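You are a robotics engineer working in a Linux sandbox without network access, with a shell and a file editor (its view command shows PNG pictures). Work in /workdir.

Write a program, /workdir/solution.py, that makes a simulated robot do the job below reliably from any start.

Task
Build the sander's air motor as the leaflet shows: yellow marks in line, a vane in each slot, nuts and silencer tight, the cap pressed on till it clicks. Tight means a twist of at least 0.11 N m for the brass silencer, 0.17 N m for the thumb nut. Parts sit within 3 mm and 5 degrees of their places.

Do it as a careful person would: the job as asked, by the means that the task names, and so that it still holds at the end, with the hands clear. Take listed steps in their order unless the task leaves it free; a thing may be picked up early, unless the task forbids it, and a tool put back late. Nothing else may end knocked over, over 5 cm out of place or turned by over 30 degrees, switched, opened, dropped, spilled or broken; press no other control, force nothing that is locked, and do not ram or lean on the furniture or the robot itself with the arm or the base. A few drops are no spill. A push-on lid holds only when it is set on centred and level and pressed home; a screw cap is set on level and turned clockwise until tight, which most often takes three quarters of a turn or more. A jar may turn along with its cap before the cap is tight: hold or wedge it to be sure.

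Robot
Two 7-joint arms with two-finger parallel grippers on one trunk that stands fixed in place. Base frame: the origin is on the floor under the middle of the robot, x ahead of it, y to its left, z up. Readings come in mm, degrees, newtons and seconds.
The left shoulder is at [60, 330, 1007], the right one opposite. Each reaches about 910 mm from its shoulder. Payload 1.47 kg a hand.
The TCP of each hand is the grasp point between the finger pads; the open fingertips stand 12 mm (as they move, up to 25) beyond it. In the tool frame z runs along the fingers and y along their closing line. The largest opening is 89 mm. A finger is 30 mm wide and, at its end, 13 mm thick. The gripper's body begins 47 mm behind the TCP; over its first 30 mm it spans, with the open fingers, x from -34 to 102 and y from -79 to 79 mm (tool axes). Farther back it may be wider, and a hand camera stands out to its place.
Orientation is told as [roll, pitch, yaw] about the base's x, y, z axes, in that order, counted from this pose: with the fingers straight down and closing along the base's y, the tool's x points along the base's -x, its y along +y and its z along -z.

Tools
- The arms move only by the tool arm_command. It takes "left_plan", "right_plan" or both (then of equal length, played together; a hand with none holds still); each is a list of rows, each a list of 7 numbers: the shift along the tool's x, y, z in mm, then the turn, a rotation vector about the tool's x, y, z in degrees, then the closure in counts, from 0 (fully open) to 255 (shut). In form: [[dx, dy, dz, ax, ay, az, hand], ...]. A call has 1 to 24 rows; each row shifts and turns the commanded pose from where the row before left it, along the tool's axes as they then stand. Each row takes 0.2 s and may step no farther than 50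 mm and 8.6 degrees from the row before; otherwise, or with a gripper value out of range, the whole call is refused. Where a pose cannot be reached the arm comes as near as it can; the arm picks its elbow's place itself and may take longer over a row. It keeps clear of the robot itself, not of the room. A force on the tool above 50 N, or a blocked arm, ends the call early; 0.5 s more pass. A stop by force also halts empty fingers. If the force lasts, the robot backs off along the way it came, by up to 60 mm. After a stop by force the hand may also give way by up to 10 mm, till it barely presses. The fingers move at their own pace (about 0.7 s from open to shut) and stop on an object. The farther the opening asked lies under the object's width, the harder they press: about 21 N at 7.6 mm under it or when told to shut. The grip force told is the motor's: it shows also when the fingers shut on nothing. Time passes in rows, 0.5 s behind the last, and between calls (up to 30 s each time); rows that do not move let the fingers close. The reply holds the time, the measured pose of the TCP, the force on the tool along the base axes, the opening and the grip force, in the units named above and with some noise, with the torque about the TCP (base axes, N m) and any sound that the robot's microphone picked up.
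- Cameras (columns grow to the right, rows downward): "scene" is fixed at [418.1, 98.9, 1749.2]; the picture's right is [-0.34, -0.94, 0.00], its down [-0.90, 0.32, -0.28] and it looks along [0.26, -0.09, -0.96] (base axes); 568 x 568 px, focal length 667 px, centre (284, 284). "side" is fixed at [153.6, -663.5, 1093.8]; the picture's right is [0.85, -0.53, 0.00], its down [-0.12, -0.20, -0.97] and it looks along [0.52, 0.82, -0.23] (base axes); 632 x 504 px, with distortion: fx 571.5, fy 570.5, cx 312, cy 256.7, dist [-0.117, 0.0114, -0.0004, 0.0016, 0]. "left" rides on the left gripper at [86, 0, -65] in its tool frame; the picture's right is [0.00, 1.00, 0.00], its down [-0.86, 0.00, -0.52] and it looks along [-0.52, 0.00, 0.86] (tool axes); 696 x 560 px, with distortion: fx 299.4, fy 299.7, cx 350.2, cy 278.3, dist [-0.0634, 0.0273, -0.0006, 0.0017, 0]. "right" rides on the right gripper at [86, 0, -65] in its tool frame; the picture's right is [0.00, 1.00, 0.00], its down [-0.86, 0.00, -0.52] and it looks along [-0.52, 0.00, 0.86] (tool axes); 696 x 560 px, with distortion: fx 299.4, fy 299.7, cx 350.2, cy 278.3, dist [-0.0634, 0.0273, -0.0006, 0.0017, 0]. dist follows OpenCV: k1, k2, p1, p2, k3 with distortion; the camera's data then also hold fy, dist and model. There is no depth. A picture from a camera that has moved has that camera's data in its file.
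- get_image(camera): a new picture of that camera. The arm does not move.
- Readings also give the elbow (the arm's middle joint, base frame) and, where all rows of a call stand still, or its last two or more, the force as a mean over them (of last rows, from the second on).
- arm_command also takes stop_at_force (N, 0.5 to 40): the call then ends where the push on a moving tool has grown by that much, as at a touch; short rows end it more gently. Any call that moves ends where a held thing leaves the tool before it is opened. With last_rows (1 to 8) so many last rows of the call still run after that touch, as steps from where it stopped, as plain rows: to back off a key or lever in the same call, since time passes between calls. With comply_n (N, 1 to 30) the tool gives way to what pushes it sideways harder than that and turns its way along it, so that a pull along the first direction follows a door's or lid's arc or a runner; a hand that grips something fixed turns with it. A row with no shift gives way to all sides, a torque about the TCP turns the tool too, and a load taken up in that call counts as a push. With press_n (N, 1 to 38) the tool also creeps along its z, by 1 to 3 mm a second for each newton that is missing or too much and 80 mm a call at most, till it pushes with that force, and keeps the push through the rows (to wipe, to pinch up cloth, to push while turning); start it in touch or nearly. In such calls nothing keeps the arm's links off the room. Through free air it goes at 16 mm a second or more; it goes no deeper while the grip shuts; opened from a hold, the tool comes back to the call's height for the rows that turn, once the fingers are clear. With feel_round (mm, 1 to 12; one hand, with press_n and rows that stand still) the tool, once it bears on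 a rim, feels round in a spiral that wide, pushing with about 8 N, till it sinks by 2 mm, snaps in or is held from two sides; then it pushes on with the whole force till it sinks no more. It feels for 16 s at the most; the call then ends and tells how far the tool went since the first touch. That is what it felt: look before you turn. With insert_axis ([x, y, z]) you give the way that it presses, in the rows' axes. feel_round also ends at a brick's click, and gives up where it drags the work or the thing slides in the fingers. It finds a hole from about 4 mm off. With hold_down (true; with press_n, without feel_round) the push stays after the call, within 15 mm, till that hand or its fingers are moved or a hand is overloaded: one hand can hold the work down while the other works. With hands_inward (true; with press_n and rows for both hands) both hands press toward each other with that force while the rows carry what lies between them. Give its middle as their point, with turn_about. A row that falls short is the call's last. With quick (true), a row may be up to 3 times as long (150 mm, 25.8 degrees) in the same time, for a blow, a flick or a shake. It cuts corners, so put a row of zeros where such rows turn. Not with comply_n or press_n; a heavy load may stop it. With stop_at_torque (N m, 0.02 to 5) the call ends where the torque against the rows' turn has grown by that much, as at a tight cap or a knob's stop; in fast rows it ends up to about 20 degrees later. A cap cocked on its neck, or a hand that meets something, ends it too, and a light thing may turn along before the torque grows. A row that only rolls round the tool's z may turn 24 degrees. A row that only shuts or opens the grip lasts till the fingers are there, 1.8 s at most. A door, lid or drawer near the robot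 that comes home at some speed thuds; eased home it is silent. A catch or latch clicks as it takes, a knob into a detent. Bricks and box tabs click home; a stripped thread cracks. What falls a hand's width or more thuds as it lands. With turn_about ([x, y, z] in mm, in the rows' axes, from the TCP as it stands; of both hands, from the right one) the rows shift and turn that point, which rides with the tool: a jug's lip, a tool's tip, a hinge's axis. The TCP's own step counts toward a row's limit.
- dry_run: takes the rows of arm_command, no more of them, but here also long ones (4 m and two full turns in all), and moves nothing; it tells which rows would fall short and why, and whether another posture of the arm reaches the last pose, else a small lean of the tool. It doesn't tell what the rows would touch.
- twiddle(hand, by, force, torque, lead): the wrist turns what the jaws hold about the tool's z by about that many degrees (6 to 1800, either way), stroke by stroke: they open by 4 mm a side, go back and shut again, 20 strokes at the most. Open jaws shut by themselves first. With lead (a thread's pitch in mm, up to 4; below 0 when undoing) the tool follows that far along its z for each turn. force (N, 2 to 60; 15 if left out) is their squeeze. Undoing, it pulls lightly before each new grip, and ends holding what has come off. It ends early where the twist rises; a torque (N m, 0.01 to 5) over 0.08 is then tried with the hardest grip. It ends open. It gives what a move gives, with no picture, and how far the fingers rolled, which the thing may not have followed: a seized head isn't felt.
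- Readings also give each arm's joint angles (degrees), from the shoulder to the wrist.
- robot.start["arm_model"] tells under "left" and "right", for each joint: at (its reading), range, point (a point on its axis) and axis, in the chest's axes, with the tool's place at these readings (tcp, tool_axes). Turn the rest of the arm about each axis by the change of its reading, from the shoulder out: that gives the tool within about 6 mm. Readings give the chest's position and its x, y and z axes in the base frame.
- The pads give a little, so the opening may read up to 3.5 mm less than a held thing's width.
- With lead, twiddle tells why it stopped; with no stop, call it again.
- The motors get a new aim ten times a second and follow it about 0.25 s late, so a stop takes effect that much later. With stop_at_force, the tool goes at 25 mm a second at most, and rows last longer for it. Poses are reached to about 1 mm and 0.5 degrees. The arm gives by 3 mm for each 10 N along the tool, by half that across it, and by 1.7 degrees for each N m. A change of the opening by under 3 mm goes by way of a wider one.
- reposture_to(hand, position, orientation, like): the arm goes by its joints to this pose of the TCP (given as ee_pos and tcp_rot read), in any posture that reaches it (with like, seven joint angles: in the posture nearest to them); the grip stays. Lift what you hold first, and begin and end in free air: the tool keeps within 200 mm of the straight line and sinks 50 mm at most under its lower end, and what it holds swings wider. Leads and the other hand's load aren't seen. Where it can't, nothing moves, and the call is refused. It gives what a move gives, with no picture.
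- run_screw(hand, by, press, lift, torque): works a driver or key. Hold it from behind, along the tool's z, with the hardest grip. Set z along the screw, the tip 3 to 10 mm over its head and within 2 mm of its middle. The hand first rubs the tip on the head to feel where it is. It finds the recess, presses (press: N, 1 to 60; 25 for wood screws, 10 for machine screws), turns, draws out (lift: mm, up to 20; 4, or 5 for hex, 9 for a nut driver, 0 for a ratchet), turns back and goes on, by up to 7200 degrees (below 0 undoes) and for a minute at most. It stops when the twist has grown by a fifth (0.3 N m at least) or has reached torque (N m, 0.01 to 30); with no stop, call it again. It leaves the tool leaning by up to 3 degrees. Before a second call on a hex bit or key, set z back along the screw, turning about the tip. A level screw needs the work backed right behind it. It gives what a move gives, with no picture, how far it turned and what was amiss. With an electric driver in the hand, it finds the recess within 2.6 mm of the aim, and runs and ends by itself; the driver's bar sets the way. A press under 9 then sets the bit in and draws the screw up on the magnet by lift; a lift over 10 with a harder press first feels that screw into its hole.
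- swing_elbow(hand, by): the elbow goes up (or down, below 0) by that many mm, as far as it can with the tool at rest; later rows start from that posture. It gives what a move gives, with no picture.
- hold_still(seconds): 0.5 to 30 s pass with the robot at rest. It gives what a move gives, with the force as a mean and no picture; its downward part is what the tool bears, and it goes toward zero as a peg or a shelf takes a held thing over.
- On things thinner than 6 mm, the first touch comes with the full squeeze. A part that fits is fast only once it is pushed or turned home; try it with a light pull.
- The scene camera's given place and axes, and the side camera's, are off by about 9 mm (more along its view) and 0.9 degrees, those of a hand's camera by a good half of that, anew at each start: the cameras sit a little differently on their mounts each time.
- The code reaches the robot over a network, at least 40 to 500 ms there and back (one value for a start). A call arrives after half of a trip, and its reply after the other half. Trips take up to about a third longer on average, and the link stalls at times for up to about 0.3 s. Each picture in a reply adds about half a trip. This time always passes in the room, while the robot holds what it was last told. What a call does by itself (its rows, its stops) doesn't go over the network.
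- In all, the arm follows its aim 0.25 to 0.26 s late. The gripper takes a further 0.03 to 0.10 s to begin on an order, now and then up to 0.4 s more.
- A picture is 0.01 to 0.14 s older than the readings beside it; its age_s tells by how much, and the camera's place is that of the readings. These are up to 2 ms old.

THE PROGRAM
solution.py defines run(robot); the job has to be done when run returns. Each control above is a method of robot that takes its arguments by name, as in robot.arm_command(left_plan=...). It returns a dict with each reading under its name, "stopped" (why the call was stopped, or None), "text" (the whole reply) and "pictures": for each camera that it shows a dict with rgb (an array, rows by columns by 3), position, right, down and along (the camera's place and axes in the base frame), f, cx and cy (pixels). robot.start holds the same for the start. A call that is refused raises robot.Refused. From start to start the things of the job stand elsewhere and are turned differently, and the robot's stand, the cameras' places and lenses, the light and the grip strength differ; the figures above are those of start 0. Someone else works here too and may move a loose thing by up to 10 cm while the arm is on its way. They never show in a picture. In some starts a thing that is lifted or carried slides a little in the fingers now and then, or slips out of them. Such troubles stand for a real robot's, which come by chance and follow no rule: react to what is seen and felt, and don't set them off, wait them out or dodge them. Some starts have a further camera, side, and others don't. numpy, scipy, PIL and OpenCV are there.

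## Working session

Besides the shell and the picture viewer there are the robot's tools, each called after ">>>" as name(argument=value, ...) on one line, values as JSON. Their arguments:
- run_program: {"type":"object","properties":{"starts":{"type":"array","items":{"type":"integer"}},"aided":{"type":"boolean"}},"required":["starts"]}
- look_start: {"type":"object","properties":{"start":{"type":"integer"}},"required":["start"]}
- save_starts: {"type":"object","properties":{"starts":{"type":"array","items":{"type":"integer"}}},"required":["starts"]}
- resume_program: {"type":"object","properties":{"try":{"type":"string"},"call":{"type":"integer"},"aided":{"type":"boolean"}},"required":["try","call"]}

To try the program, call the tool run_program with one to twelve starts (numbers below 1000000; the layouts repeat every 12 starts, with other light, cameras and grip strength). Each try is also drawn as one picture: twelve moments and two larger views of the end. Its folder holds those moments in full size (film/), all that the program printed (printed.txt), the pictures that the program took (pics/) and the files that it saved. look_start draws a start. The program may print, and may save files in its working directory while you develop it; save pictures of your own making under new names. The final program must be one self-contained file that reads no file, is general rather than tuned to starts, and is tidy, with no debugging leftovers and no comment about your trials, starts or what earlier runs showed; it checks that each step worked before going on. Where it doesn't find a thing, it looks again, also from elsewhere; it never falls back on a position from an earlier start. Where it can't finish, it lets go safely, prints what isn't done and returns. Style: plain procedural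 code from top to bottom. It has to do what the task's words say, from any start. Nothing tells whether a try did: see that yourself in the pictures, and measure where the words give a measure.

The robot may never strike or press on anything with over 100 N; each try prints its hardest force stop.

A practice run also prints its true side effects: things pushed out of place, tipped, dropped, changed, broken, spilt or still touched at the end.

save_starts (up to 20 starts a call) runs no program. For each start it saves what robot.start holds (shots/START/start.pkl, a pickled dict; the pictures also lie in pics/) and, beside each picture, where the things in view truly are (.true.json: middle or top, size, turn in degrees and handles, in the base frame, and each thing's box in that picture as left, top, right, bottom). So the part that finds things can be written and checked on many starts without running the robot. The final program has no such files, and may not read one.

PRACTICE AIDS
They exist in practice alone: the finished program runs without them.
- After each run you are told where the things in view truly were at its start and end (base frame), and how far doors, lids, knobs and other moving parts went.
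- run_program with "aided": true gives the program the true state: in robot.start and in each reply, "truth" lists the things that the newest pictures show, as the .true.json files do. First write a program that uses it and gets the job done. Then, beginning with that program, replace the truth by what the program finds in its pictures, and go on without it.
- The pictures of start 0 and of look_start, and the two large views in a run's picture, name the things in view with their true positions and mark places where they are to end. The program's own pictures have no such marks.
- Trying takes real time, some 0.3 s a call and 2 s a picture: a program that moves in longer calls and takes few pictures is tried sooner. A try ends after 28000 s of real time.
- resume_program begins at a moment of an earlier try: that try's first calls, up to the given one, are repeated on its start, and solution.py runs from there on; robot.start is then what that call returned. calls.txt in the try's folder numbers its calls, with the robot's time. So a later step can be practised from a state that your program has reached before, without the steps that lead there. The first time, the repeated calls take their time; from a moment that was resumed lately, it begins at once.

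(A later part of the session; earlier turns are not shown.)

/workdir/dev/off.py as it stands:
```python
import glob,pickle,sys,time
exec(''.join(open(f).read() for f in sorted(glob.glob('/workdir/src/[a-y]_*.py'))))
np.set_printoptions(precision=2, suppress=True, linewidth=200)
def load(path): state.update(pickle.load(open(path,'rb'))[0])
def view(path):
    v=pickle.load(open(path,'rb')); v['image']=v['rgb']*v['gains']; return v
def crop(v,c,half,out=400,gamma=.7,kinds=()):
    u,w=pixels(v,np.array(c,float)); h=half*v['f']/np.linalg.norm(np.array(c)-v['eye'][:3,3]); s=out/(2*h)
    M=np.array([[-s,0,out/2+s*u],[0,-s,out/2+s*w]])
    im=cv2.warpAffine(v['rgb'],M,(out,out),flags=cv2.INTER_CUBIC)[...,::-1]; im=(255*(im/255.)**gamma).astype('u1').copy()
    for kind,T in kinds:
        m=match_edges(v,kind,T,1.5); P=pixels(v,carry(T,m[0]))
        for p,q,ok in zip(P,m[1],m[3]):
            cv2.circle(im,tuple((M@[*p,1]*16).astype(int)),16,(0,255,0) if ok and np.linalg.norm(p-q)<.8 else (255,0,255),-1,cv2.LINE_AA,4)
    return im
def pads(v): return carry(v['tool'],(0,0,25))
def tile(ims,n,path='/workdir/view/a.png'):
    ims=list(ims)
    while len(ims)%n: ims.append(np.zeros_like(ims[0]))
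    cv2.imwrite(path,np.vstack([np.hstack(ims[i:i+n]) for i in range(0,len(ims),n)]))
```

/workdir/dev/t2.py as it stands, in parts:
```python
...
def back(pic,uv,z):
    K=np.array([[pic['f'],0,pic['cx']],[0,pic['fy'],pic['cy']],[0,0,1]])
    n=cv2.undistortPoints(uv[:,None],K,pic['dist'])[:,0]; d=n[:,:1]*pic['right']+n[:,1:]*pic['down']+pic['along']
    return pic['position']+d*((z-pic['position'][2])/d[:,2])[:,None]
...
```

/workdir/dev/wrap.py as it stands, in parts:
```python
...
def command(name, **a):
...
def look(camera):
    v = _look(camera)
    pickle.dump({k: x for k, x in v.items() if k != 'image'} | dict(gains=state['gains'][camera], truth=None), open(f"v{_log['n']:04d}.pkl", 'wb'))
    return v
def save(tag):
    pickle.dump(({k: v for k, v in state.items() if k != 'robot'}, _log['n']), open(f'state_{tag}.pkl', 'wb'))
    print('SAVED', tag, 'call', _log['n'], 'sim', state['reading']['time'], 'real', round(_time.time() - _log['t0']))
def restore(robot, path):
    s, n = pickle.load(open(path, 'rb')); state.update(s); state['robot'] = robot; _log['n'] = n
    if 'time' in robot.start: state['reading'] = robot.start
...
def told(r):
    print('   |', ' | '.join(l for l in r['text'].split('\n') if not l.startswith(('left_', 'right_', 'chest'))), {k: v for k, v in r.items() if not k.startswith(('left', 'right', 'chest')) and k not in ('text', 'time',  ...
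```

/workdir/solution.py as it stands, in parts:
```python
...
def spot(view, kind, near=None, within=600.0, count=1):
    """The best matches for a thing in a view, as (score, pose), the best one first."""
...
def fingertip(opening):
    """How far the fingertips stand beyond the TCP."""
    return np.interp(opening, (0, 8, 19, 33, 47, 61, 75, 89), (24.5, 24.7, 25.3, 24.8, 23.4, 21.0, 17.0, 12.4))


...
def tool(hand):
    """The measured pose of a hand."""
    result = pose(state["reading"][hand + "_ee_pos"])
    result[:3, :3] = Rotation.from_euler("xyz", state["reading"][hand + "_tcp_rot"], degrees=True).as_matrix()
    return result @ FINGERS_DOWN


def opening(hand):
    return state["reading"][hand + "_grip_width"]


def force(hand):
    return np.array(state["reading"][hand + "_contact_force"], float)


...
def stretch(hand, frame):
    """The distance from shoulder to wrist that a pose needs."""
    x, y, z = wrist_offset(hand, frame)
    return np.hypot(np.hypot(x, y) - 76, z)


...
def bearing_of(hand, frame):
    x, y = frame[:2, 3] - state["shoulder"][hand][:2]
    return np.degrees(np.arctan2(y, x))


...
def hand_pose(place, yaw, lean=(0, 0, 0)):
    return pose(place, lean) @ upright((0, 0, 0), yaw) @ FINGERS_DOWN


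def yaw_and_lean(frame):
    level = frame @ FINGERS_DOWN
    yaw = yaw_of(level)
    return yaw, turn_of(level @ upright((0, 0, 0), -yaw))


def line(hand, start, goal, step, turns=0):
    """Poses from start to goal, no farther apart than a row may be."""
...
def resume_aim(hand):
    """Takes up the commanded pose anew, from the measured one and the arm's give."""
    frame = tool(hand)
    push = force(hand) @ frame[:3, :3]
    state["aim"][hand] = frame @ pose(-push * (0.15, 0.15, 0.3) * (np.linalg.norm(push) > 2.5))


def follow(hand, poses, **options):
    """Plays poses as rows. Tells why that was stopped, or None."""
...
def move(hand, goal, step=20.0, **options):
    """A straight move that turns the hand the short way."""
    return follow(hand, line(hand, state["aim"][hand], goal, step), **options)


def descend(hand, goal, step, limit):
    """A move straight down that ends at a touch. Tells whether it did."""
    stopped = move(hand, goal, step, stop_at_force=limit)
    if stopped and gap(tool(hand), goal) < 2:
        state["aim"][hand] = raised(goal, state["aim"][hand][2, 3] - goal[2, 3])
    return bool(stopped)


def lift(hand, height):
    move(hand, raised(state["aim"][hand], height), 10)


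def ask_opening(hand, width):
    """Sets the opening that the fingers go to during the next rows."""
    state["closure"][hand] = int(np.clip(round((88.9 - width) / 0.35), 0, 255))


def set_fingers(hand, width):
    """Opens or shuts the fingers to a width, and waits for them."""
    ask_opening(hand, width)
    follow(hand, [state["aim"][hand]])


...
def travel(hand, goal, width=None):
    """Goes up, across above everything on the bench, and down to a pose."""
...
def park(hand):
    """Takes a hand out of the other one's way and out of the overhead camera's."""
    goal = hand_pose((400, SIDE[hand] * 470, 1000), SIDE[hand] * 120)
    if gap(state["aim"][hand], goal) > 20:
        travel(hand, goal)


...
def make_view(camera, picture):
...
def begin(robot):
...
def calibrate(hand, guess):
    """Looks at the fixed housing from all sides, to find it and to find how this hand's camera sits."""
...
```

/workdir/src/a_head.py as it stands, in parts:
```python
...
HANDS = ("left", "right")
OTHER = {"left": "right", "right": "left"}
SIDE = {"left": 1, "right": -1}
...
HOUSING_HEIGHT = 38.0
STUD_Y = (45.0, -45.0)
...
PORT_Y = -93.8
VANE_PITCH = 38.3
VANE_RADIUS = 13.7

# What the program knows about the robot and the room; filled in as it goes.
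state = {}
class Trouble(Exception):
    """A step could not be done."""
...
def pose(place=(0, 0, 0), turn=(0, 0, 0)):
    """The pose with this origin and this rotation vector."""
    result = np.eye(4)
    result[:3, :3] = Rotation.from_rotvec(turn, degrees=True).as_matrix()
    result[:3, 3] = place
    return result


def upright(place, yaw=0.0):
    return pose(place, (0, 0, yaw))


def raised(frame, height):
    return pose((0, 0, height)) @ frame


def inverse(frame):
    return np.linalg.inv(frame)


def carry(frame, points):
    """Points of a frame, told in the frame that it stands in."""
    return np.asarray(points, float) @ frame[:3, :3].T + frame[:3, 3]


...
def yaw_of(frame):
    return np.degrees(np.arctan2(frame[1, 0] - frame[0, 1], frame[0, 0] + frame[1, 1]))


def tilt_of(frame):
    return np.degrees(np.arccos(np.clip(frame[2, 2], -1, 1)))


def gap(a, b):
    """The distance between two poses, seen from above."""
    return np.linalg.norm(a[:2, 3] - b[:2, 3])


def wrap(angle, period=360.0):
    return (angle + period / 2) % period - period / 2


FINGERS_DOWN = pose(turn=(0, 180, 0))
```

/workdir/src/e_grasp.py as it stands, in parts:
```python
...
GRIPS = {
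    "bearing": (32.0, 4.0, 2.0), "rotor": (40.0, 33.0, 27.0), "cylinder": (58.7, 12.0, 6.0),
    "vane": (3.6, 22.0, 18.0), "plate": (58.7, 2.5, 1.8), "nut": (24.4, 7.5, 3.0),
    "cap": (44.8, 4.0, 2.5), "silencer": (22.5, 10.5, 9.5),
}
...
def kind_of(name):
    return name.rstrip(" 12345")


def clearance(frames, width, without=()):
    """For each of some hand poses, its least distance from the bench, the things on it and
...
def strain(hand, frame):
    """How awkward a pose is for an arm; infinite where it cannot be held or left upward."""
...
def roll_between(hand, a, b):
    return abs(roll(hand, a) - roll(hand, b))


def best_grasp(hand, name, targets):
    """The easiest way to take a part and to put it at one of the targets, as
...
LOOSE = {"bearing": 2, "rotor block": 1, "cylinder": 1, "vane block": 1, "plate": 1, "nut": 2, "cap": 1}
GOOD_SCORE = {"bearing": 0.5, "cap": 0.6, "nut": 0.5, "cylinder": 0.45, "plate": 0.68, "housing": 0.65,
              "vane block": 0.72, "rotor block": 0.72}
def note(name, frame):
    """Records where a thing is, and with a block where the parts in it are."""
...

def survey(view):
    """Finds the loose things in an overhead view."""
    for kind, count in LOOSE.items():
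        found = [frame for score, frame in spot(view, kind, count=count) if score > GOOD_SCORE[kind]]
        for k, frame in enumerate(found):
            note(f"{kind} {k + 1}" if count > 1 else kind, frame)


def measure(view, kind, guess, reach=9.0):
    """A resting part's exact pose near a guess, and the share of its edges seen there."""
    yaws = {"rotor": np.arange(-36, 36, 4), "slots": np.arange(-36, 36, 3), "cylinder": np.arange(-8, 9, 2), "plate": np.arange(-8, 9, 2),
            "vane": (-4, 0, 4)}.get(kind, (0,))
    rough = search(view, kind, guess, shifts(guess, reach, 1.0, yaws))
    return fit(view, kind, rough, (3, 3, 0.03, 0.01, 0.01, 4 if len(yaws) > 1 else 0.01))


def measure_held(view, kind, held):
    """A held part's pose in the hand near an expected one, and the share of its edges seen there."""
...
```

```bash
cd /workdir && cp -r src src_v1 && python3 - <<'E'
import re
s=open('src/e_grasp.py').read()
a=s.index("def survey(view):"); b=s.index("def measure(view")
s=s[:a]+'''def loose(kind):
    """The names of the parts of a kind that have been found and not yet taken."""
    return [name for name in state["things"] if kind_of(name) == kind and name not in state["taken"]]


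def survey(view, kinds):
    """Finds the loose things of some kinds in a view."""
    for kind in kinds:
        names = [f"{kind} {k + 1}" for k in range(LOOSE[kind])] if LOOSE[kind] > 1 else [kind]
        names = [name for name in names if name not in state["taken"]]
        found = [frame for score, frame in spot(view, kind, count=len(names)) if score > GOOD_SCORE[kind]] if names else []
        for name, frame in zip(names, found):
            if kind == "vane block" and name in state["things"]:
                frame = frame @ upright((0, 0, 0), 180 * (abs(wrap(yaw_of(frame) - yaw_of(state["things"][name]))) > 90))
            note(name, frame)
            show("  survey " + name, frame)  # dbg


def find(kind):
    """Looks the bench over anew: from overhead, and with the hands where that shows no such part."""
    for name in list(state["things"]):
        if kind_of(name) in GRIPS and name not in state["taken"]:
            del state["things"][name]
    for hand in HANDS:
        park(hand)
    survey(look("scene"), LOOSE)
    for x, y in ((560, 230), (560, -200), (720, 200), (720, -170), (600, 20)):
        if loose(kind):
            return
        hand = "left" if y > 0 else "right"
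        park(OTHER[hand])
        travel(hand, hand_pose((x, y, state["bench"] + 230), bearing_of(hand, pose((x, y, 0))) + SIDE[hand] * 20), 89)
        survey(look(hand), [STANDS_IN.get(kind, kind)])
    if not loose(kind):
        raise Trouble(f"no {kind} is to be seen")


'''+s[b:]
s=s.replace('''GOOD_SCORE = {''','''STANDS_IN = {"rotor": "rotor block", "silencer": "rotor block", "vane": "vane block"}
GOOD_SCORE = {''')
open('src/e_grasp.py','w').write(s)
E
cat > src/f_handle.py <<'E'

# ---------------------------------------------------------------- taking and placing

def spun(frame, period=15):
    return [frame @ upright((0, 0, 0), yaw) for yaw in range(0, 360, period)]


def choose_grasp(names, places, hands):
    """The easiest of some parts to take, the hand, its grip, and the place in the housing's frame
    that goes with it. The grip is None where no part can be taken to any place."""
    plans = {(name, hand): best_grasp(hand, name, [state["housing"][hand] @ place for place in places])
             for name in names for hand in hands}
    name, hand = min(plans, key=lambda key: plans[key][0])
    _, grip, target = plans[name, hand]
    print("  plan", {k: round(float(p[0]), 1) for k, p in plans.items()}, grip is not None and tilt_of(grip @ FINGERS_DOWN).round())  # dbg
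    return name, hand, grip, None if grip is None else inverse(state["housing"][hand]) @ target


def holding(hand):
    name, _ = state["held"][hand]
    return abs(opening(hand) - GRIPS[kind_of(name)][0] + 0.5) < 2.8


def sight(hand, name, grip):
    """Goes over a part and measures where it lies. Tells whether it is there."""
    kind = kind_of(name)
    park(OTHER[hand])
    travel(hand, raised(state["things"][name] @ grip, 40), GRIPS[kind][0] + 30)
    part, share = measure(look(hand), kind, state["things"][name])
    show(f"  {name} seen {share:.2f} off {gap(part, state['things'][name]):.1f}", part)  # dbg
    if share > SEEN:
        state["things"][name] = part
    return share > SEEN


def grasp(hand, name, grip):
    """Takes a part that has just been measured and lifts it. Tells whether it is held."""
    kind, part = kind_of(name), state["things"][name]
    width, goal = GRIPS[kind][0], part @ grip
    if roll_between(hand, goal, state["aim"][hand]) > 25:
        travel(hand, raised(goal, 40))
    ask_opening(hand, width + 14)
    follow(hand, line(hand, state["aim"][hand], raised(goal, 40), 20) + [raised(goal, 30), raised(goal, 22)])
    if descend(hand, goal, 4, 6):
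        print("  touched on the way down", tool(hand)[2, 3] - goal[2, 3], force(hand))  # dbg
        lift(hand, 30)
        return False
    set_fingers(hand, 0)
    held = inverse(tool(hand)) @ part
    held[1, 3] = inverse(grip)[1, 3]
    if kind == "vane":
        held[:3, :3] = inverse(grip)[:3, :3]
    state["held"][hand] = (name, held)
    if not holding(hand):
        print("  not held", opening(hand))  # dbg
        del state["held"][hand]
        set_fingers(hand, max(width, opening(hand)) + 14)
        lift(hand, 30)
        return False
    state["taken"].add(name)
    del state["things"][name]
    lift(hand, 30)
    return True


def lost(hand):
    """Tells whether the held part has left the hand, and if so counts it as loose again."""
    if holding(hand) and state["reading"][hand + "_gripper_force"] > 5:
        return False
    print("  LOST", state["held"][hand][0], opening(hand)); told(state["reading"]); look(hand)  # dbg
    state["taken"].remove(state["held"].pop(hand)[0])
    return True


def fetch(kind, places, entry, hands=HANDS):
    """Takes a part of a kind and brings it over one of the places, higher than its entry height.
    Gives the hand, that place and the hand's view from there."""
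    for attempt in range(8):
        if attempt or not loose(kind):
            find(kind)
        name, hand, grip, place = choose_grasp(loose(kind), places, hands)
        if grip is None or not sight(hand, name, grip):
            continue
        _, _, grip, place = choose_grasp([name], places, [hand])
        if grip is None or not grasp(hand, name, grip) or lost(hand):
            continue
        held = state["held"][hand][1]
        travel(hand, raised(state["housing"][hand] @ place @ inverse(held), entry + 7))
        if lost(hand):
            continue
        view = look(hand)
        seen, share = measure_held(view, kind, held)
        show(f"  in hand {share:.2f} w {opening(hand)}", inverse(held) @ seen)  # dbg
        if share > 0.5 and np.linalg.norm((inverse(held) @ seen)[:3, 3]) > 2:
            state["held"][hand] = (name, seen)
        return hand, place, view
    raise Trouble(f"the {kind} could not be taken")


NUDGES = [(0, 0), (0, 0), (0, 0.7), (0, -0.7), (0.8, 0), (-0.8, 0), (0, 0), (0.7, 1.2), (-0.7, -1.2), (-0.7, 1.2), (0.7, -1.2)]


def lower(hand, seat, entry, end, limit=7.0, rest=0.0):
    """Lowers the held part from above its entry height to its end height or till it rests,
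    trying a little aside wherever it lands on an edge."""
    name, held = state["held"][hand]
    height = entry
    for nudge in NUDGES:
        goal = seat @ pose((*nudge, 0)) @ inverse(held)
        move(hand, raised(goal, height + 2.5))
        touched = descend(hand, raised(goal, end), limit / 3, limit)
        height = (tool(hand) @ held)[2, 3] - seat[2, 3]
        show(f"  lower {nudge} {touched} F {force(hand)}", inverse(seat) @ tool(hand) @ held)  # dbg
        if not touched or height < max(end, rest) + 1.5:
            return
    look(hand)  # dbg
    raise Trouble(f"the {kind_of(name)} does not go in")


def let_go(hand, seat):
    name, _ = state["held"].pop(hand)
    set_fingers(hand, GRIPS[kind_of(name)][0] + 8)
    lift(hand, 30)
    state["things"][name] = seat
    return name


def press(place, newtons=0):
    """Touches a spot of the housing's frame with shut fingertips, and presses on it if asked.
    Gives the height over that spot at which it was felt in the end, and what was heard."""
    options = []
    for hand in HANDS:
        start = yaw_and_lean(state["aim"][hand])[0]
        point = carry(state["housing"][hand], place) + (0, 0, fingertip(0))
        frames = [hand_pose(point, yaw) for yaw in start + np.arange(0, 360, 15)]
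        options += [(strain(hand, f) + 0.05 * roll_between(hand, f, state["aim"][hand]) + 0.1 * gap(f, state["aim"][hand])
                     + max(0, 6 - free), hand, f) for f, free in zip(frames, clearance(frames, 0))]
    _, hand, goal = min(options, key=lambda option: option[0])
    park(OTHER[hand])
    if gap(goal, state["aim"][hand]) < 15 and roll_between(hand, goal, state["aim"][hand]) < 20:
        set_fingers(hand, 0)
        move(hand, raised(goal, 12))
    else:
        travel(hand, raised(goal, 12), 0)
    descend(hand, raised(goal, -4), 2, 4)
    print("  touch", hand, tool(hand)[2, 3] - goal[2, 3], force(hand))  # dbg
    heard = state["reading"].get("heard") or ""
    if newtons:
        follow(hand, [state["aim"][hand]] * 10, press_n=newtons)
        heard += state["reading"].get("heard") or ""
        print("  pressed", tool(hand)[2, 3] - goal[2, 3], force(hand), heard)  # dbg
    height = tool(hand)[2, 3] - goal[2, 3]
    move(hand, raised(goal, 35), 10)
    return height, heard


def check_seat(hand, kind, seat):
    """Makes sure by eye that a part sits at its place. Gives its pose."""
    found, share = measure(look(hand), kind, seat, 2)
    show(f"  {kind} seated {share:.2f}", inverse(seat) @ found)  # dbg
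    if share < 0.35 or gap(found, seat) > 2.5:
        raise Trouble(f"the {kind} does not sit at its place")
    return found


# ---------------------------------------------------------------- turning things tight

def reach_round(foot, height, width, yaw=None):
    """Sets the open fingers of the better hand upright round a part that stands at a spot of the
    housing's frame, with their tips at a height over its foot. Gives the hand."""
    goals = {}
    for hand in HANDS:
        point = carry(state["housing"][hand], foot) + (0, 0, height + fingertip(width))
        ahead = bearing_of(hand, pose(point)) - 45 if yaw is None else yaw_of(state["housing"][hand]) + yaw
        goals[hand] = hand_pose(point, ahead)
    hand = min(HANDS, key=lambda h: stretch(h, goals[h]))
    park(OTHER[hand])
    travel(hand, raised(goals[hand], 25), width + 10)
    if descend(hand, goals[hand], 3, 5):
        raise Trouble("the fingers do not get round the part")
    return hand


def stroke(hand, width, angle, pitch):
    """Grips, turns clockwise, opens and turns back. Tells whether the twist rose on the way;
    the hand then stays where that happened."""
    count = int(np.ceil(abs(angle) / 24))
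    step = angle / count
    ask_opening(hand, width - 8)
    shut = state["closure"][hand]
    ask_opening(hand, width + 8)
    wide = state["closure"][hand]
    rows = ([[0, 0, 0, 0, 0, 0, shut]] + [[0, 0, pitch * step / 360, 0, 0, step, shut]] * count
            + [[0, 0, 0, 0, 0, 0, wide]] + [[0, 0, 0, 0, 0, -step, wide]] * count)
    stopped = command("arm_command", **{hand + "_plan": rows}, stop_at_torque=0.1)["stopped"]
    if stopped:
        print("  stroke", stopped)  # dbg
        resume_aim(hand)
    else:
        state["aim"][hand] = raised(state["aim"][hand], -pitch * angle / 360)
    return bool(stopped)


def twist(hand, angle):
    """Rolls the hand clockwise by a small angle and gives the torque that then resists it."""
    rows = [[0, 0, 0, 0, 0, turn, state["closure"][hand]] for turn in (angle, 0, 0)]
    command("arm_command", **{hand + "_plan": rows})
    state["aim"][hand] = state["aim"][hand] @ upright((0, 0, 0), angle)
    return state["reading"][hand + "_wrist_torque"][2]
E
cat > src/g_steps.py <<'E'


# ---------------------------------------------------------------- the steps

def get_ready():
    for hand in HANDS:
        park(hand)
    view = look("scene")
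    score, guess = spot(view, "housing")[0]
    show(f"housing {score:.2f}", guess)  # dbg
    if score < GOOD_SCORE["housing"]:
        raise Trouble("the housing is not to be seen")
    for hand in ("right", "left"):
        calibrate(hand, raised(guess, HOUSING_HEIGHT))
    housing = state["housing"]["left"]
    state["things"]["housing"] = housing
    offset = pose((*(housing[:2, 3] - guess[:2, 3]), 0))
    state["mount error"]["scene"] = inverse(view["eye"]) @ offset @ view["eye"]
    survey(dict(view, eye=offset @ view["eye"]), LOOSE)


def fit_bearing(height):
    hand, place, _ = fetch("bearing", spun(pose((0, 0, height + 7.8))), 2)
    seat = raised(state["housing"][hand] @ place, -7.8)
    lower(hand, seat, 10, 6.8)
    let_go(hand, seat)
    if abs(press((0, 0, height + 10), 15)[0]) > 2.5:
        raise Trouble("the bearing does not go home")


def fit_rotor():
    hand, place, _ = fetch("rotor", spun(pose((0, 0, ROTOR_Z))), 22)
    seat = state["housing"][hand] @ place
    lower(hand, seat, 22, -3)
    let_go(hand, seat)
    state["slots"] = yaw_of(inverse(state["housing"][hand]) @ check_seat(hand, "rotor", seat))


def fit_cylinder():
    hand, place, _ = fetch("cylinder", [pose()], 52)
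    seat = state["housing"][hand] @ place
    lower(hand, seat, 52, -3)
    let_go(hand, seat)
    check_seat(hand, "cylinder", seat)
    rotor, share = measure(look(hand), "slots", state["housing"][hand] @ upright((0, 0, ROTOR_Z), state["slots"]), 1)
    show(f"  rotor {share:.2f} was {state['slots']:.1f}", inverse(state["housing"][hand]) @ rotor)  # dbg
    state["slots"] = yaw_of(inverse(state["housing"][hand]) @ rotor)


def fit_vane():
    """A vane goes in where the bore is a little wider than it needs. It then swings the rotor on,
    which brings the next slot there, and is let go where the bore keeps it deep in its slot."""
    def slot(angle, radius=14.2):
        return upright((0, 0, 14.5), angle) @ pose((radius, 0, 0))

    angle = 232 - (232 - state["slots"]) % 72
    hand, place, view = fetch("vane", [slot(angle) @ upright((0, 0, 0), yaw) for yaw in (0, 180)], 17.5, ["right"])
    facing = inverse(slot(angle)) @ place
    housing = state["housing"][hand]
    rotor, share = measure(view, "slots", housing @ upright((0, 0, ROTOR_Z), angle), 1)
    show(f"  rotor {share:.2f} for {angle:.1f}", inverse(housing) @ rotor)  # dbg
    angle += wrap(yaw_of(inverse(housing) @ rotor) - angle, 72)
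    middle = upright(np.r_[(rotor[:2, 3] + housing[:2, 3]) / 2, housing[2, 3]], yaw_of(housing))
    lower(hand, middle @ slot(angle) @ facing, 17.5, 0, 4)
    grip = facing @ inverse(state["held"][hand][1])
    follow(hand, [middle @ slot(a, r) @ grip for a, r in np.linspace((angle, 14.2), (156, 13.4), 12)[1:]])
    print("  swung", force(hand))  # dbg
    del state["things"][let_go(hand, housing)]
    look(hand)  # dbg
    state["slots"] = 159


def fit_plate():
    hand, place, _ = fetch("plate", spun(pose((0, 0, PLATE_Z)), 180), 19)
    seat = state["housing"][hand] @ place
    lower(hand, seat, 19, -3)
    let_go(hand, seat)
    check_seat(hand, "plate", seat)


def set_nuts():
    studs = list(STUD_Y)
    while studs:
        hand, place, _ = fetch("nut", [frame for y in studs for frame in spun(pose((0, y, NUT_Z + 6)))], 4)
        seat = raised(state["housing"][hand] @ place, -6)
        lower(hand, seat, 10, 3, 5, rest=6)
        let_go(hand, raised(seat, 6))
        studs.remove(min(studs, key=lambda y: abs(y - place[1, 3])))


def tighten_nut(y):
    width = GRIPS["nut"][0]
    hand = reach_round((0, y, NUT_Z + 6.4), 8.5, width)
    start = state["aim"][hand]
    for _ in range(7):
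        if stroke(hand, width, 264, NUT_PITCH):
            set_fingers(hand, 0)
            for _ in range(3):
                twist(hand, -24)
            set_fingers(hand, width + 8)
            break
    for _ in range(3):
        stopped = command("twiddle", hand=hand, by=720, lead=NUT_PITCH, torque=0.24)["stopped"]
        told(state["reading"])  # dbg
        resume_aim(hand)
        if stopped:
            break
    set_fingers(hand, width + 8)
    lift(hand, 30)
    if "torque" not in (stopped or "") or abs(press((0, y, NUT_Z + 18))[0]) > 2:
        raise Trouble("a nut is not tight")


def fit_cap():
    hand, place, _ = fetch("cap", spun(pose((0, 0, CAP_Z + 1))), 6)
    seat = raised(state["housing"][hand] @ place, -1)
    lower(hand, seat, 7, -1, 5, rest=1)
    let_go(hand, seat)
    for newtons in (15, 25, 35):
        height, heard = press((0, 0, CAP_Z + 14.7), newtons)
        if heard:
            return
    raise Trouble("the cap did not click")


def fit_silencer():
    hand, place, _ = fetch("silencer", spun(pose((0, PORT_Y, SILENCER_Z + 3))), 6)
    seat = raised(state["housing"][hand] @ place, -3)
    lower(hand, seat, 8, 3, 5, rest=5)
    let_go(hand, raised(seat, 6))


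def tighten_silencer():
    width = GRIPS["silencer"][0]
    hand = reach_round((0, PORT_Y, SILENCER_Z + 6), 10, width, -45)
    start = state["aim"][hand]
    for _ in range(22):
        if stroke(hand, width, 90, SILENCER_PITCH):
            break
    torque = 0
    for _ in range(4):
        set_fingers(hand, 0)
        while torque < 0.17 and wrap(yaw_and_lean(start)[0] - yaw_and_lean(state["aim"][hand])[0]) < 92:
            torque = twist(hand, 4)
            print("  twist", torque, opening(hand), force(hand))  # dbg
        set_fingers(hand, width + 8)
        if torque >= 0.17:
            break
        move(hand, state["aim"][hand] @ upright((0, 0, 0), -90))
    lift(hand, 45)
    if torque < 0.17 or abs(press((0, PORT_Y, SILENCER_Z + 42))[0]) > 2:
        raise Trouble("the silencer is not tight")


STEPS = [("getting ready", get_ready), ("lower bearing", fit_bearing, -10), ("rotor", fit_rotor), ("cylinder", fit_cylinder),
         *[(f"vane {k + 1}", fit_vane) for k in range(5)], ("end plate", fit_plate),
         ("upper bearing", fit_bearing, PLATE_Z + 5), ("nuts", set_nuts),
         *[(f"tightening nut {k + 1}", tighten_nut, y) for k, y in enumerate(STUD_Y)],
         ("cap", fit_cap), ("silencer", fit_silencer), ("tightening the silencer", tighten_silencer)]
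E
python3 - <<'E'
s=open('/workdir/src/a_head.py').read()
s=s.replace('''VANE_PITCH = 38.3
VANE_RADIUS = 13.7
''','''ROTOR_Z, PLATE_Z, NUT_Z, CAP_Z, SILENCER_Z = -21.8, 32.0, 42.0, 42.0, -7.0  # the feet of seated parts
NUT_PITCH, SILENCER_PITCH = 1.0, 1.34
VANE_PITCH = 38.3
SEEN = 0.42  # the share of a part's edges that must show where it is believed to be
''')
open('/workdir/src/a_head.py','w').write(s)
E
cat > dev/full.py <<'E'
import traceback
def run(robot):
    first = 0
    if RESUME:
        restore(robot, RESUME); first = state['next']
    else:
        begin(robot)
    try:
        for k, (title, step, *args) in list(enumerate(STEPS))[first:LAST]:
            print('==', k, title)
            step(*args)
            state['next'] = k + 1; save(str(k + 1))
        print('ALL DONE')
    except Exception as e:
        traceback.print_exc(file=__import__('sys').stdout)
        told(state['reading'])
        for h in HANDS: look(h)
        look('scene')
        return
    for h in HANDS: park(h)
E
cat > dev/mk.sh <<'E'
#!/bin/bash
# mk.sh [resume pickle] [last step]
cd /workdir && (cat src/[a-y]_*.py dev/wrap.py; echo "RESUME, LAST = '$1', ${2:-None}"; cat dev/full.py) > solution.py && python3 -m py_compile solution.py
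E
chmod +x dev/mk.sh; dev/mk.sh
cat > dev/p1.py <<'E'
exec(open('/workdir/dev/off.py').read())
def show(*a): pass
import json
class R: pass
for n in map(int,sys.argv[1:]):
    r=R(); r.start=pickle.load(open(f'/workdir/shots/{n}/start.pkl','rb')); state.clear(); begin(r)
    v=make_view('scene',r.start['pictures']['scene'])
    sc,g=spot(v,'housing')[0]
    H=upright((680,60,778)); state['housing']={h:H for h in HANDS}; state['things']['housing']=H
    v['eye']=pose((*(H[:2,3]-g[:2,3]),0))@v['eye']
    t=time.time(); survey(v,LOOSE); print('start',n,round(sc,2),g[:2,3],round(time.time()-t,1),'s',len(state['things']))
    for h in HANDS: state['aim'][h]=hand_pose((400, SIDE[h] * 470, 1000), SIDE[h] * 120)
    def go(kind,places,hands=HANDS):
        t=time.time()
        if not loose(kind): print('MISSING',kind); return pose()
        name,hand,grip,place=choose_grasp(loose(kind),places,hands)
        if grip is None: print('  XXXX',kind); return pose()
        state['taken'].add(name); state['things'][name]=H@place
        if kind=='vane': del state['things'][name]
        return place
    go('bearing',spun(pose((0,0,-2.2)))); go('rotor',spun(pose((0,0,ROTOR_Z)))); go('cylinder',[pose()])
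    for k in range(5): go('vane',[upright((0,0,14.5),231)@pose((14.2,0,0))@upright((0,0,0),y) for y in (0,180)],['right'])
    go('plate',spun(pose((0,0,32)),180)); go('bearing',spun(pose((0,0,44.8))))
    p=go('nut',[f for y in STUD_Y for f in spun(pose((0,y,48)))]); go('nut',spun(pose((0,-p[1,3],48))))
    go('cap',spun(pose((0,0,43)))); go('silencer',spun(pose((0,PORT_Y,-4))))
E
export OMP_NUM_THREADS=1; (python3 dev/p1.py 0 1 2 3 4 5 > /tmp/a.txt &  python3 dev/p1.py 6 7 8 9 10 11 > /tmp/b.txt; wait); cat /tmp/a.txt /tmp/b.txt | grep -v "vane" | sed "s/[()',]//g; s/plan //" | paste -sd' ' | sed 's/start/\nstart/g; s/  */ /g; s/left/L/g; s/right/R/g'; grep -c XXXX /tmp/a.txt /tmp/b.txt
```

```text
start 0 0.95 [678.5 72.75] 2.5 s 17 {bearing 1 L: 4.2 bearing 1 R: inf bearing 2 L: 4.5 bearing 2 R: inf} 0.0 {rotor L: 21.3 rotor R: inf} 25.0 {cylinder L: 1.5 cylinder R: inf} 0.0 {plate L: 25.7 plate R: 13.9} 15.0 {bearing 2 L: 4.5 bearing 2 R: inf} 0.0 {nut 1 L: 31.5 nut 1 R: 20.3 nut 2 L: inf nut 2 R: 8.0} 10.0 {nut 1 L: 31.5 nut 1 R: 20.5} 30.0 {cap L: inf cap R: 12.5} 10.0 {silencer L: 33.4 silencer R: inf} 30.0 
start 1 0.96 [681.5 43.93] 2.5 s 17 {bearing 1 L: 4.2 bearing 1 R: inf bearing 2 L: 4.3 bearing 2 R: inf} 0.0 {rotor L: 12.2 rotor R: inf} 15.0 {cylinder L: 1.5 cylinder R: 31.3} 0.0 {plate L: 19.5 plate R: 14.6} 15.0 {bearing 2 L: 4.3 bearing 2 R: inf} 0.0 {nut 1 L: inf nut 1 R: 12.9 nut 2 L: 18.8 nut 2 R: 15.8} 20.0 {nut 2 L: 18.8 nut 2 R: 18.3} 20.0 {cap L: inf cap R: 12.5} 10.0 {silencer L: 31.6 silencer R: inf} 25.0 
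start 2 0.92 [689. 61.5] 2.1 s 17 {bearing 1 L: 4.3 bearing 1 R: inf bearing 2 L: 4.4 bearing 2 R: inf} 0.0 {rotor L: 10.3 rotor R: inf} 10.0 {cylinder L: 1.6 cylinder R: inf} 0.0 {plate L: 24.7 plate R: 13.9} 15.0 {bearing 2 L: 4.4 bearing 2 R: inf} 0.0 {nut 1 L: 20.2 nut 1 R: 19.5 nut 2 L: inf nut 2 R: 6.1} 5.0 {nut 1 L: 20.2 nut 1 R: 19.5} 30.0 {cap L: inf cap R: 12.6} 10.0 {silencer L: 22.2 silencer R: 43.8} 15.0 
start 3 0.93 [672.5 67.5] 2.6 s 17 {bearing 1 L: 4.3 bearing 1 R: inf bearing 2 L: 10.2 bearing 2 R: inf} 0.0 {rotor L: 7.3 rotor R: inf} 5.0 {cylinder L: 6.9 cylinder R: inf} 0.0 {plate L: 27.8 plate R: 13.9} 15.0 {bearing 2 L: 10.2 bearing 2 R: inf} 0.0 {nut 1 L: inf nut 1 R: 8.4 nut 2 L: 20.1 nut 2 R: 16.1} 10.0 {nut 2 L: 20.1 nut 2 R: 16.1} 25.0 {cap L: 28.5 cap R: 12.5} 10.0 {silencer L: 21.7 silencer R: inf} 15.0 
start 4 0.96 [686.56 67.88] 2.4 s 17 {bearing 1 L: 5.9 bearing 1 R: inf bearing 2 L: 4.4 bearing 2 R: inf} 0.0 {rotor L: 25.7 rotor R: inf} 35.0 {cylinder L: 0.6 cylinder R: inf} 0.0 {plate L: 22.2 plate R: 15.2} 15.0 {bearing 1 L: 8.0 bearing 1 R: inf} 0.0 {nut 1 L: 23.7 nut 1 R: 5.9 nut 2 L: 31.6 nut 2 R: 8.0} 5.0 {nut 2 L: 31.6 nut 2 R: 13.1} 20.0 {cap L: inf cap R: 12.4} 10.0 {silencer L: 34.7 silencer R: inf} 30.0 
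start 5 0.94 [671.9 62.7] 1.9 s 17 {bearing 1 L: 4.5 bearing 1 R: inf bearing 2 L: 4.5 bearing 2 R: inf} 0.0 {rotor L: 20.3 rotor R: inf} 25.0 {cylinder L: 0.8 cylinder R: 25.8} 0.0 {plate L: 15.8 plate R: 29.7} 0.0 {bearing 2 L: 4.5 bearing 2 R: inf} 0.0 {nut 1 L: inf nut 1 R: 10.4 nut 2 L: 30.8 nut 2 R: 16.8} 15.0 {nut 2 L: 30.8 nut 2 R: 16.8} 25.0 {cap L: inf cap R: 12.6} 10.0 {silencer L: 26.5 silencer R: inf} 15.0 
start 6 0.96 [671. 60.75] 2.2 s 17 {bearing 1 L: 4.3 bearing 1 R: inf bearing 2 L: 4.3 bearing 2 R: inf} 0.0 {rotor L: 13.5 rotor R: inf} 15.0 {cylinder L: 1.2 cylinder R: 29.0} 0.0 {plate L: 23.0 plate R: 13.9} 15.0 {bearing 2 L: 4.3 bearing 2 R: inf} 0.0 {nut 1 L: inf nut 1 R: 12.9 nut 2 L: inf nut 2 R: 34.4} 15.0 {nut 2 L: inf nut 2 R: 34.9} 40.0 {cap L: inf cap R: 12.5} 10.0 {silencer L: 31.8 silencer R: inf} 25.0 
start 7 0.97 [687.5 68.62] 2.2 s 17 {bearing 1 L: 4.4 bearing 1 R: inf bearing 2 L: 4.7 bearing 2 R: inf} 0.0 {rotor L: 23.2 rotor R: inf} 30.0 {cylinder L: 1.6 cylinder R: inf} 0.0 {plate L: 23.7 plate R: 13.9} 15.0 {bearing 2 L: 4.7 bearing 2 R: inf} 0.0 {nut 1 L: inf nut 1 R: 19.7 nut 2 L: inf nut 2 R: 34.1} 30.0 {nut 2 L: inf nut 2 R: 34.6} 40.0 {cap L: inf cap R: 12.6} 10.0 {silencer L: 33.4 silencer R: inf} 30.0 
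start 8 0.93 [664.25 80.25] 2.2 s 17 {bearing 1 L: 4.4 bearing 1 R: inf bearing 2 L: 4.2 bearing 2 R: inf} 0.0 {rotor L: 22.2 rotor R: inf} 25.0 {cylinder L: 0.5 cylinder R: inf} 0.0 {plate L: inf plate R: 27.9} 35.0 {bearing 1 L: 4.4 bearing 1 R: inf} 0.0 {nut 1 L: 25.8 nut 1 R: 5.9 nut 2 L: 30.6 nut 2 R: 23.1} 5.0 {nut 2 L: 30.6 nut 2 R: 23.9} 20.0 {cap L: inf cap R: 12.5} 10.0 {silencer L: 33.4 silencer R: inf} 30.0 
start 9 0.96 [671.25 73.75] 2.4 s 17 {bearing 1 L: 4.4 bearing 1 R: inf bearing 2 L: 4.5 bearing 2 R: inf} 0.0 {rotor L: 27.4 rotor R: inf} 35.0 {cylinder L: 0.3 cylinder R: inf} 0.0 {plate L: inf plate R: 13.9} 15.0 {bearing 2 L: 4.5 bearing 2 R: inf} 0.0 {nut 1 L: 25.5 nut 1 R: 10.1 nut 2 L: 16.3 nut 2 R: 16.8} 15.0 {nut 2 L: 16.5 nut 2 R: 18.9} 20.0 {cap L: inf cap R: 12.6} 10.0 {silencer L: 34.7 silencer R: inf} 30.0 
start 10 0.97 [674.75 66. ] 2.4 s 17 {bearing 1 L: 5.1 bearing 1 R: inf bearing 2 L: 4.4 bearing 2 R: inf} 0.0 {rotor L: 8.7 rotor R: inf} 10.0 {cylinder L: 0.6 cylinder R: inf} 0.0 {plate L: 28.5 plate R: 13.9} 15.0 {bearing 1 L: 4.5 bearing 1 R: inf} 0.0 {nut 1 L: inf nut 1 R: 6.4 nut 2 L: 34.7 nut 2 R: 17.8} 5.0 {nut 2 L: 34.7 nut 2 R: 17.8} 25.0 {cap L: inf cap R: 12.4} 10.0 {silencer L: 17.0 silencer R: inf} 10.0 
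start 11 0.93 [668.6 61.8] 2.2 s 17 {bearing 1 L: 4.5 bearing 1 R: inf bearing 2 L: 4.4 bearing 2 R: inf} 0.0 {rotor L: 19.1 rotor R: inf} 25.0 {cylinder L: 0.8 cylinder R: inf} 0.0 {plate L: 27.4 plate R: 13.9} 15.0 {bearing 1 L: 4.5 bearing 1 R: inf} 0.0 {nut 1 L: inf nut 1 R: 6.7 nut 2 L: 32.1 nut 2 R: 12.0} 10.0 {nut 2 L: 32.1 nut 2 R: 13.1} 20.0 {cap L: inf cap R: 12.6} 10.0 {silencer L: 22.1 silencer R: inf} 15.0
/tmp/a.txt:0
/tmp/b.txt:0
```

>>> run_program(starts=[1,2])

```text
start 1: the program ran to its end; ended at 192 s after 84 calls; force stops 0; side effects: none; picture: runs/020_start1/film.png
truly, at the start (base frame, mm): ball bearing middle [539.0, 158.0, 745.0], turned -111.0 degrees; ball bearing middle [537.0, 259.0, 745.0], turned -116.0 degrees; slotted rotor middle [798.0, 223.0, 784.0], turned -60.0 degrees; motor cylinder middle [677.0, 251.0, 756.0], turned -123.0 degrees; rotor vane middle [524.0, -108.0, 764.0], turned 2.0 degrees; rotor vane middle [526.0, -146.0, 764.0], turned 2.0 degrees; rotor vane middle [527.0, -184.0, 764.0], turned 2.0 degrees; rotor vane middle [529.0, -222.0, 764.0], turned 2.0 degrees; rotor vane middle [531.0, -260.0, 764.0], turned 2.0 degrees; end plate middle [643.0, -183.0, 748.0], turned -57.0 degrees; thumb nut middle [724.0, -88.0, 749.0], turned -92.0 degrees; thumb nut middle [805.0, -168.0, 749.0], turned -62.0 degrees; dust cap middle [701.0, -293.0, 747.0], turned -73.0 degrees; brass silencer middle [828.0, 171.0, 786.0], turned -60.0 degrees; vane block middle [527.0, -184.0, 750.0], turned -88.0 degrees
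truly, at the end (base frame, mm): ball bearing middle [539.0, 158.0, 745.0], turned -111.0 degrees; ball bearing middle [680.0, 60.0, 773.0], turned -116.0 degrees; slotted rotor middle [679.0, 60.0, 790.0], turned -72.0 degrees; motor cylinder middle [680.0, 60.0, 794.0], turned -90.0 degrees; rotor vane middle [524.0, -108.0, 764.0], turned 2.0 degrees; rotor vane middle [526.0, -146.0, 764.0], turned 2.0 degrees; rotor vane middle [527.0, -184.0, 764.0], turned 2.0 degrees; rotor vane middle [529.0, -222.0, 764.0], turned 2.0 degrees; rotor vane middle [531.0, -260.0, 764.0], turned 2.0 degrees; end plate middle [643.0, -183.0, 748.0], turned -57.0 degrees; thumb nut middle [724.0, -88.0, 749.0], turned -92.0 degrees; thumb nut middle [805.0, -168.0, 749.0], turned -62.0 degrees; dust cap middle [701.0, -293.0, 747.0], turned -73.0 degrees; brass silencer middle [828.0, 171.0, 786.0], turned -60.0 degrees; vane block middle [527.0, -184.0, 750.0], turned -88.0 degrees
.38  740.  ] [ 0.   0.  31.5]
  survey nut 1 [ 806.   -170.57  740.  ] [0. 0. 0.]
  survey nut 2 [724.5 -91.  740. ] [0. 0. 0.]
  survey cap [ 700. -296.  740.] [0. 0. 0.]
  plan {('vane 1', 'right'): inf, ('vane 2', 'right'): inf, ('vane 3', 'right'): inf, ('vane 4', 'right'): inf, ('vane 5', 'right'): inf} False
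  survey bearing 2 [539.75 159.   740.  ] [0. 0. 0.]
  survey rotor block [812.62 199.88 740.  ] [ 0.   0.  32.1]
  survey vane block [ 525.5  -185.25  740.  ] [0.  0.  1.9]
  survey plate [ 642.12 -185.38  740.  ] [ 0.   0.  31.5]
  survey nut 1 [ 806.   -170.57  740.  ] [0. 0. 0.]
  survey nut 2 [724.5 -91.  740. ] [0. 0. 0.]
  survey cap [ 700. -296.  740.] [0. 0. 0.]
  plan {('vane 1', 'right'): inf, ('vane 2', 'right'): inf, ('vane 3', 'right'): inf, ('vane 4', 'right'): inf, ('vane 5', 'right'): inf} False
  survey bearing 2 [539.75 159.   740.  ] [0. 0. 0.]
  survey rotor block [812.62 199.88 740.  ] [ 0.   0.  32.1]
  survey vane block [ 525.5  -185.25  740.  ] [0.  0.  1.9]
  survey plate [ 642.12 -185.38  740.  ] [ 0.   0.  31.6]
  survey nut 1 [ 806.   -170.57  740.  ] [0. 0. 0.]
  survey nut 2 [724.62 -90.38 740.  ] [0. 0. 0.]
  survey cap [ 700. -296.  740.] [0. 0. 0.]
  plan {('vane 1', 'right'): inf, ('vane 2', 'right'): inf, ('vane 3', 'right'): inf, ('vane 4', 'right'): inf, ('vane 5', 'right'): inf} False
  survey bearing 2 [539.75 159.   740.  ] [0. 0. 0.]
  survey rotor block [812.62 199.88 740.  ] [ 0.   0.  32.1]
  survey vane block [ 525.66 -185.13  740.  ] [0.  0.  1.9]
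  survey plate [ 642.12 -185.38  740.  ] [ 0.   0.  31.5]
  survey nut 1 [ 806.   -170.57  740.  ] [0. 0. 0.]
  survey nut 2 [724.5 -91.  740. ] [0. 0. 0.]
  survey cap [ 700. -296.  740.] [0. 0. 0.]
  plan {('vane 1', 'right'): inf, ('vane 2', 'right'): inf, ('vane 3', 'right'): inf, ('vane 4', 'right'): inf, ('vane 5', 'right'): inf} False
Traceback (most recent call last):
  File "solution.py", line 1315, in run
    step(*args)
    ~~~~^^^^^^^
  File "solution.py", line 1171, in fit_vane
    hand, place, view = fetch("vane", [slot(angle) @ upright((0, 0, 0), yaw) for yaw in (0, 180)], 17.5, ["right"])
                        ~~~~~^^^^^^^^^^^^^^^^^^^^^^^^^^^^^^^^^^^^^^^^^^^^^^^^^^^^^^^^^^^^^^^^^^^^^^^^^^^^^^^^^^^^^^
  File "solution.py", line 1002, in fetch
    raise Trouble(f"the {kind} could not be taken")
<run_path>.Trouble: the vane could not be taken
   | time: 172.8 | left joints allow a turn about the tool's z of: [150.0, -320.0] {'stopped': None}

start 2: the program ran to its end; ended at 341 s after 184 calls; force stops 0; side effects: none; picture: runs/020_start2/film.png
truly, at the start (base frame, mm): ball bearing middle [536.0, 222.0, 745.0], turned -104.0 degrees; ball bearing middle [625.0, 284.0, 745.0], turned -77.0 degrees; slotted rotor middle [782.0, 190.0, 784.0], turned -84.0 degrees; motor cylinder middle [738.0, 313.0, 756.0], turned -123.0 degrees; rotor vane middle [594.0, -159.0, 764.0], turned 1.0 degrees; rotor vane middle [595.0, -197.0, 764.0], turned 1.0 degrees; rotor vane middle [596.0, -235.0, 764.0], turned 1.0 degrees; rotor vane middle [597.0, -273.0, 764.0], turned 1.0 degrees; rotor vane middle [597.0, -311.0, 764.0], turned 1.0 degrees; end plate middle [700.0, -142.0, 748.0], turned -84.0 degrees; thumb nut middle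 [803.0, -11.0, 749.0], turned -67.0 degrees; thumb nut middle [746.0, -236.0, 749.0], turned -69.0 degrees; dust cap middle [702.0, -315.0, 747.0], turned -82.0 degrees; brass silencer middle [788.0, 130.0, 786.0], turned -84.0 degrees; rotor block middle [785.0, 164.0, 756.0], turned -84.0 degrees
truly, at the end (base frame, mm): ball bearing middle [536.0, 222.0, 745.0], turned -104.0 degrees; ball bearing middle [680.0, 60.0, 773.0], turned -90.0 degrees; slotted rotor middle [680.0, 60.0, 790.0], turned 12.0 degrees; motor cylinder middle [680.0, 60.0, 794.0], turned -90.0 degrees; rotor vane middle [689.0, 46.0, 794.0], turned 124.0 degrees; rotor vane middle [696.0, 64.0, 794.0], turned -164.0 degrees; rotor vane middle [647.0, -173.0, 742.0], turned -139.0 degrees; rotor vane middle [667.0, 66.0, 794.0], turned -27.0 degrees; rotor vane middle [682.0, 76.0, 794.0], turned -92.0 degrees; end plate middle [700.0, -142.0, 748.0], turned -84.0 degrees; thumb nut middle [803.0, -11.0, 749.0], turned -67.0 degrees; thumb nut middle [746.0, -236.0, 749.0], turned -69.0 degrees; dust cap middle [702.0, -315.0, 747.0], turned -82.0 degrees; brass silencer middle [788.0, 129.0, 786.0], turned -83.0 degrees; vane block middle [596.0, -235.0, 750.0], turned -89.0 degrees; rotor block middle [783.0, 163.0, 756.0], turned -83.0 degrees
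bearing 2 [536.75 219.75 740.  ] [0. 0. 0.]
  survey rotor block [781.45 161.86 740.  ] [0. 0. 7.]
  survey vane block [ 593. -231.  740.] [0.  0.  0.8]
  survey plate [ 696.67 -139.67  740.  ] [0.  0.  4.5]
  survey nut 1 [799.55 -10.05 740.  ] [0. 0. 0.]
  survey nut 2 [ 742.25 -232.8   740.  ] [0. 0. 0.]
  survey cap [ 697.7 -309.9  740. ] [0. 0. 0.]
  plan {('vane 3', 'right'): 12.7} 6.0
  vane 3 seen 0.37 off 9.1 [ 602.06 -230.9   748.  ] [-0.   0.   1.4]
  survey bearing 2 [536.75 219.75 740.  ] [0. 0. 0.]
  survey rotor block [781.45 161.86 740.  ] [0. 0. 7.]
  survey vane block [ 593. -231.  740.] [0.  0.  0.8]
  survey plate [ 696.67 -139.67  740.  ] [0.  0.  4.7]
  survey nut 1 [799.55 -10.05 740.  ] [0. 0. 0.]
  survey nut 2 [ 742.   -232.67  740.  ] [0. 0. 0.]
  survey cap [ 697.7 -309.9  740. ] [0. 0. 0.]
  plan {('vane 3', 'right'): 12.7} 6.0
  vane 3 seen 0.00 off 9.0 [ 602. -231.  748.] [0.  0.  0.8]
  survey bearing 2 [536.75 219.75 740.  ] [0. 0. 0.]
  survey rotor block [781.45 161.86 740.  ] [0. 0. 7.]
  survey vane block [ 593. -231.  740.] [0.  0.  0.8]
  survey plate [ 696.88 -139.88  740.  ] [0.  0.  4.7]
  survey nut 1 [799.83 -10.   740.  ] [0. 0. 0.]
  survey nut 2 [ 742.25 -232.8   740.  ] [0. 0. 0.]
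  survey cap [ 697.7 -309.9  740. ] [0. 0. 0.]
  plan {('vane 3', 'right'): 12.7} 6.0
  vane 3 seen 0.33 off 2.3 [ 595.3  -230.95  748.  ] [-0.   0.   0.5]
  survey bearing 2 [536.75 219.75 740.  ] [0. 0. 0.]
  survey rotor block [781.45 161.86 740.  ] [0. 0. 7.]
  survey vane block [ 593. -231.  740.] [0.  0.  0.8]
  survey plate [ 696.88 -139.88  740.  ] [0.  0.  4.7]
  survey nut 1 [799.55 -10.05 740.  ] [0. 0. 0.]
  survey nut 2 [ 742.   -232.67  740.  ] [0. 0. 0.]
  survey cap [ 697.7 -309.9  740. ] [0. 0. 0.]
  plan {('vane 3', 'right'): 12.7} 6.0
  vane 3 seen 0.00 off 4.0 [ 589. -231.  748.] [ 0.   0.  -3.2]
Traceback (most recent call last):
  File "solution.py", line 1315, in run
    step(*args)
    ~~~~^^^^^^^
  File "solution.py", line 1171, in fit_vane
    hand, place, view = fetch("vane", [slot(angle) @ upright((0, 0, 0), yaw) for yaw in (0, 180)], 17.5, ["right"])
                        ~~~~~^^^^^^^^^^^^^^^^^^^^^^^^^^^^^^^^^^^^^^^^^^^^^^^^^^^^^^^^^^^^^^^^^^^^^^^^^^^^^^^^^^^^^^
  File "solution.py", line 1002, in fetch
    raise Trouble(f"the {kind} could not be taken")
<run_path>.Trouble: the vane could not be taken
   | time: 340.5 | right joints allow a turn about the tool's z of: [210.0, -180.0] {'stopped': None}
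```

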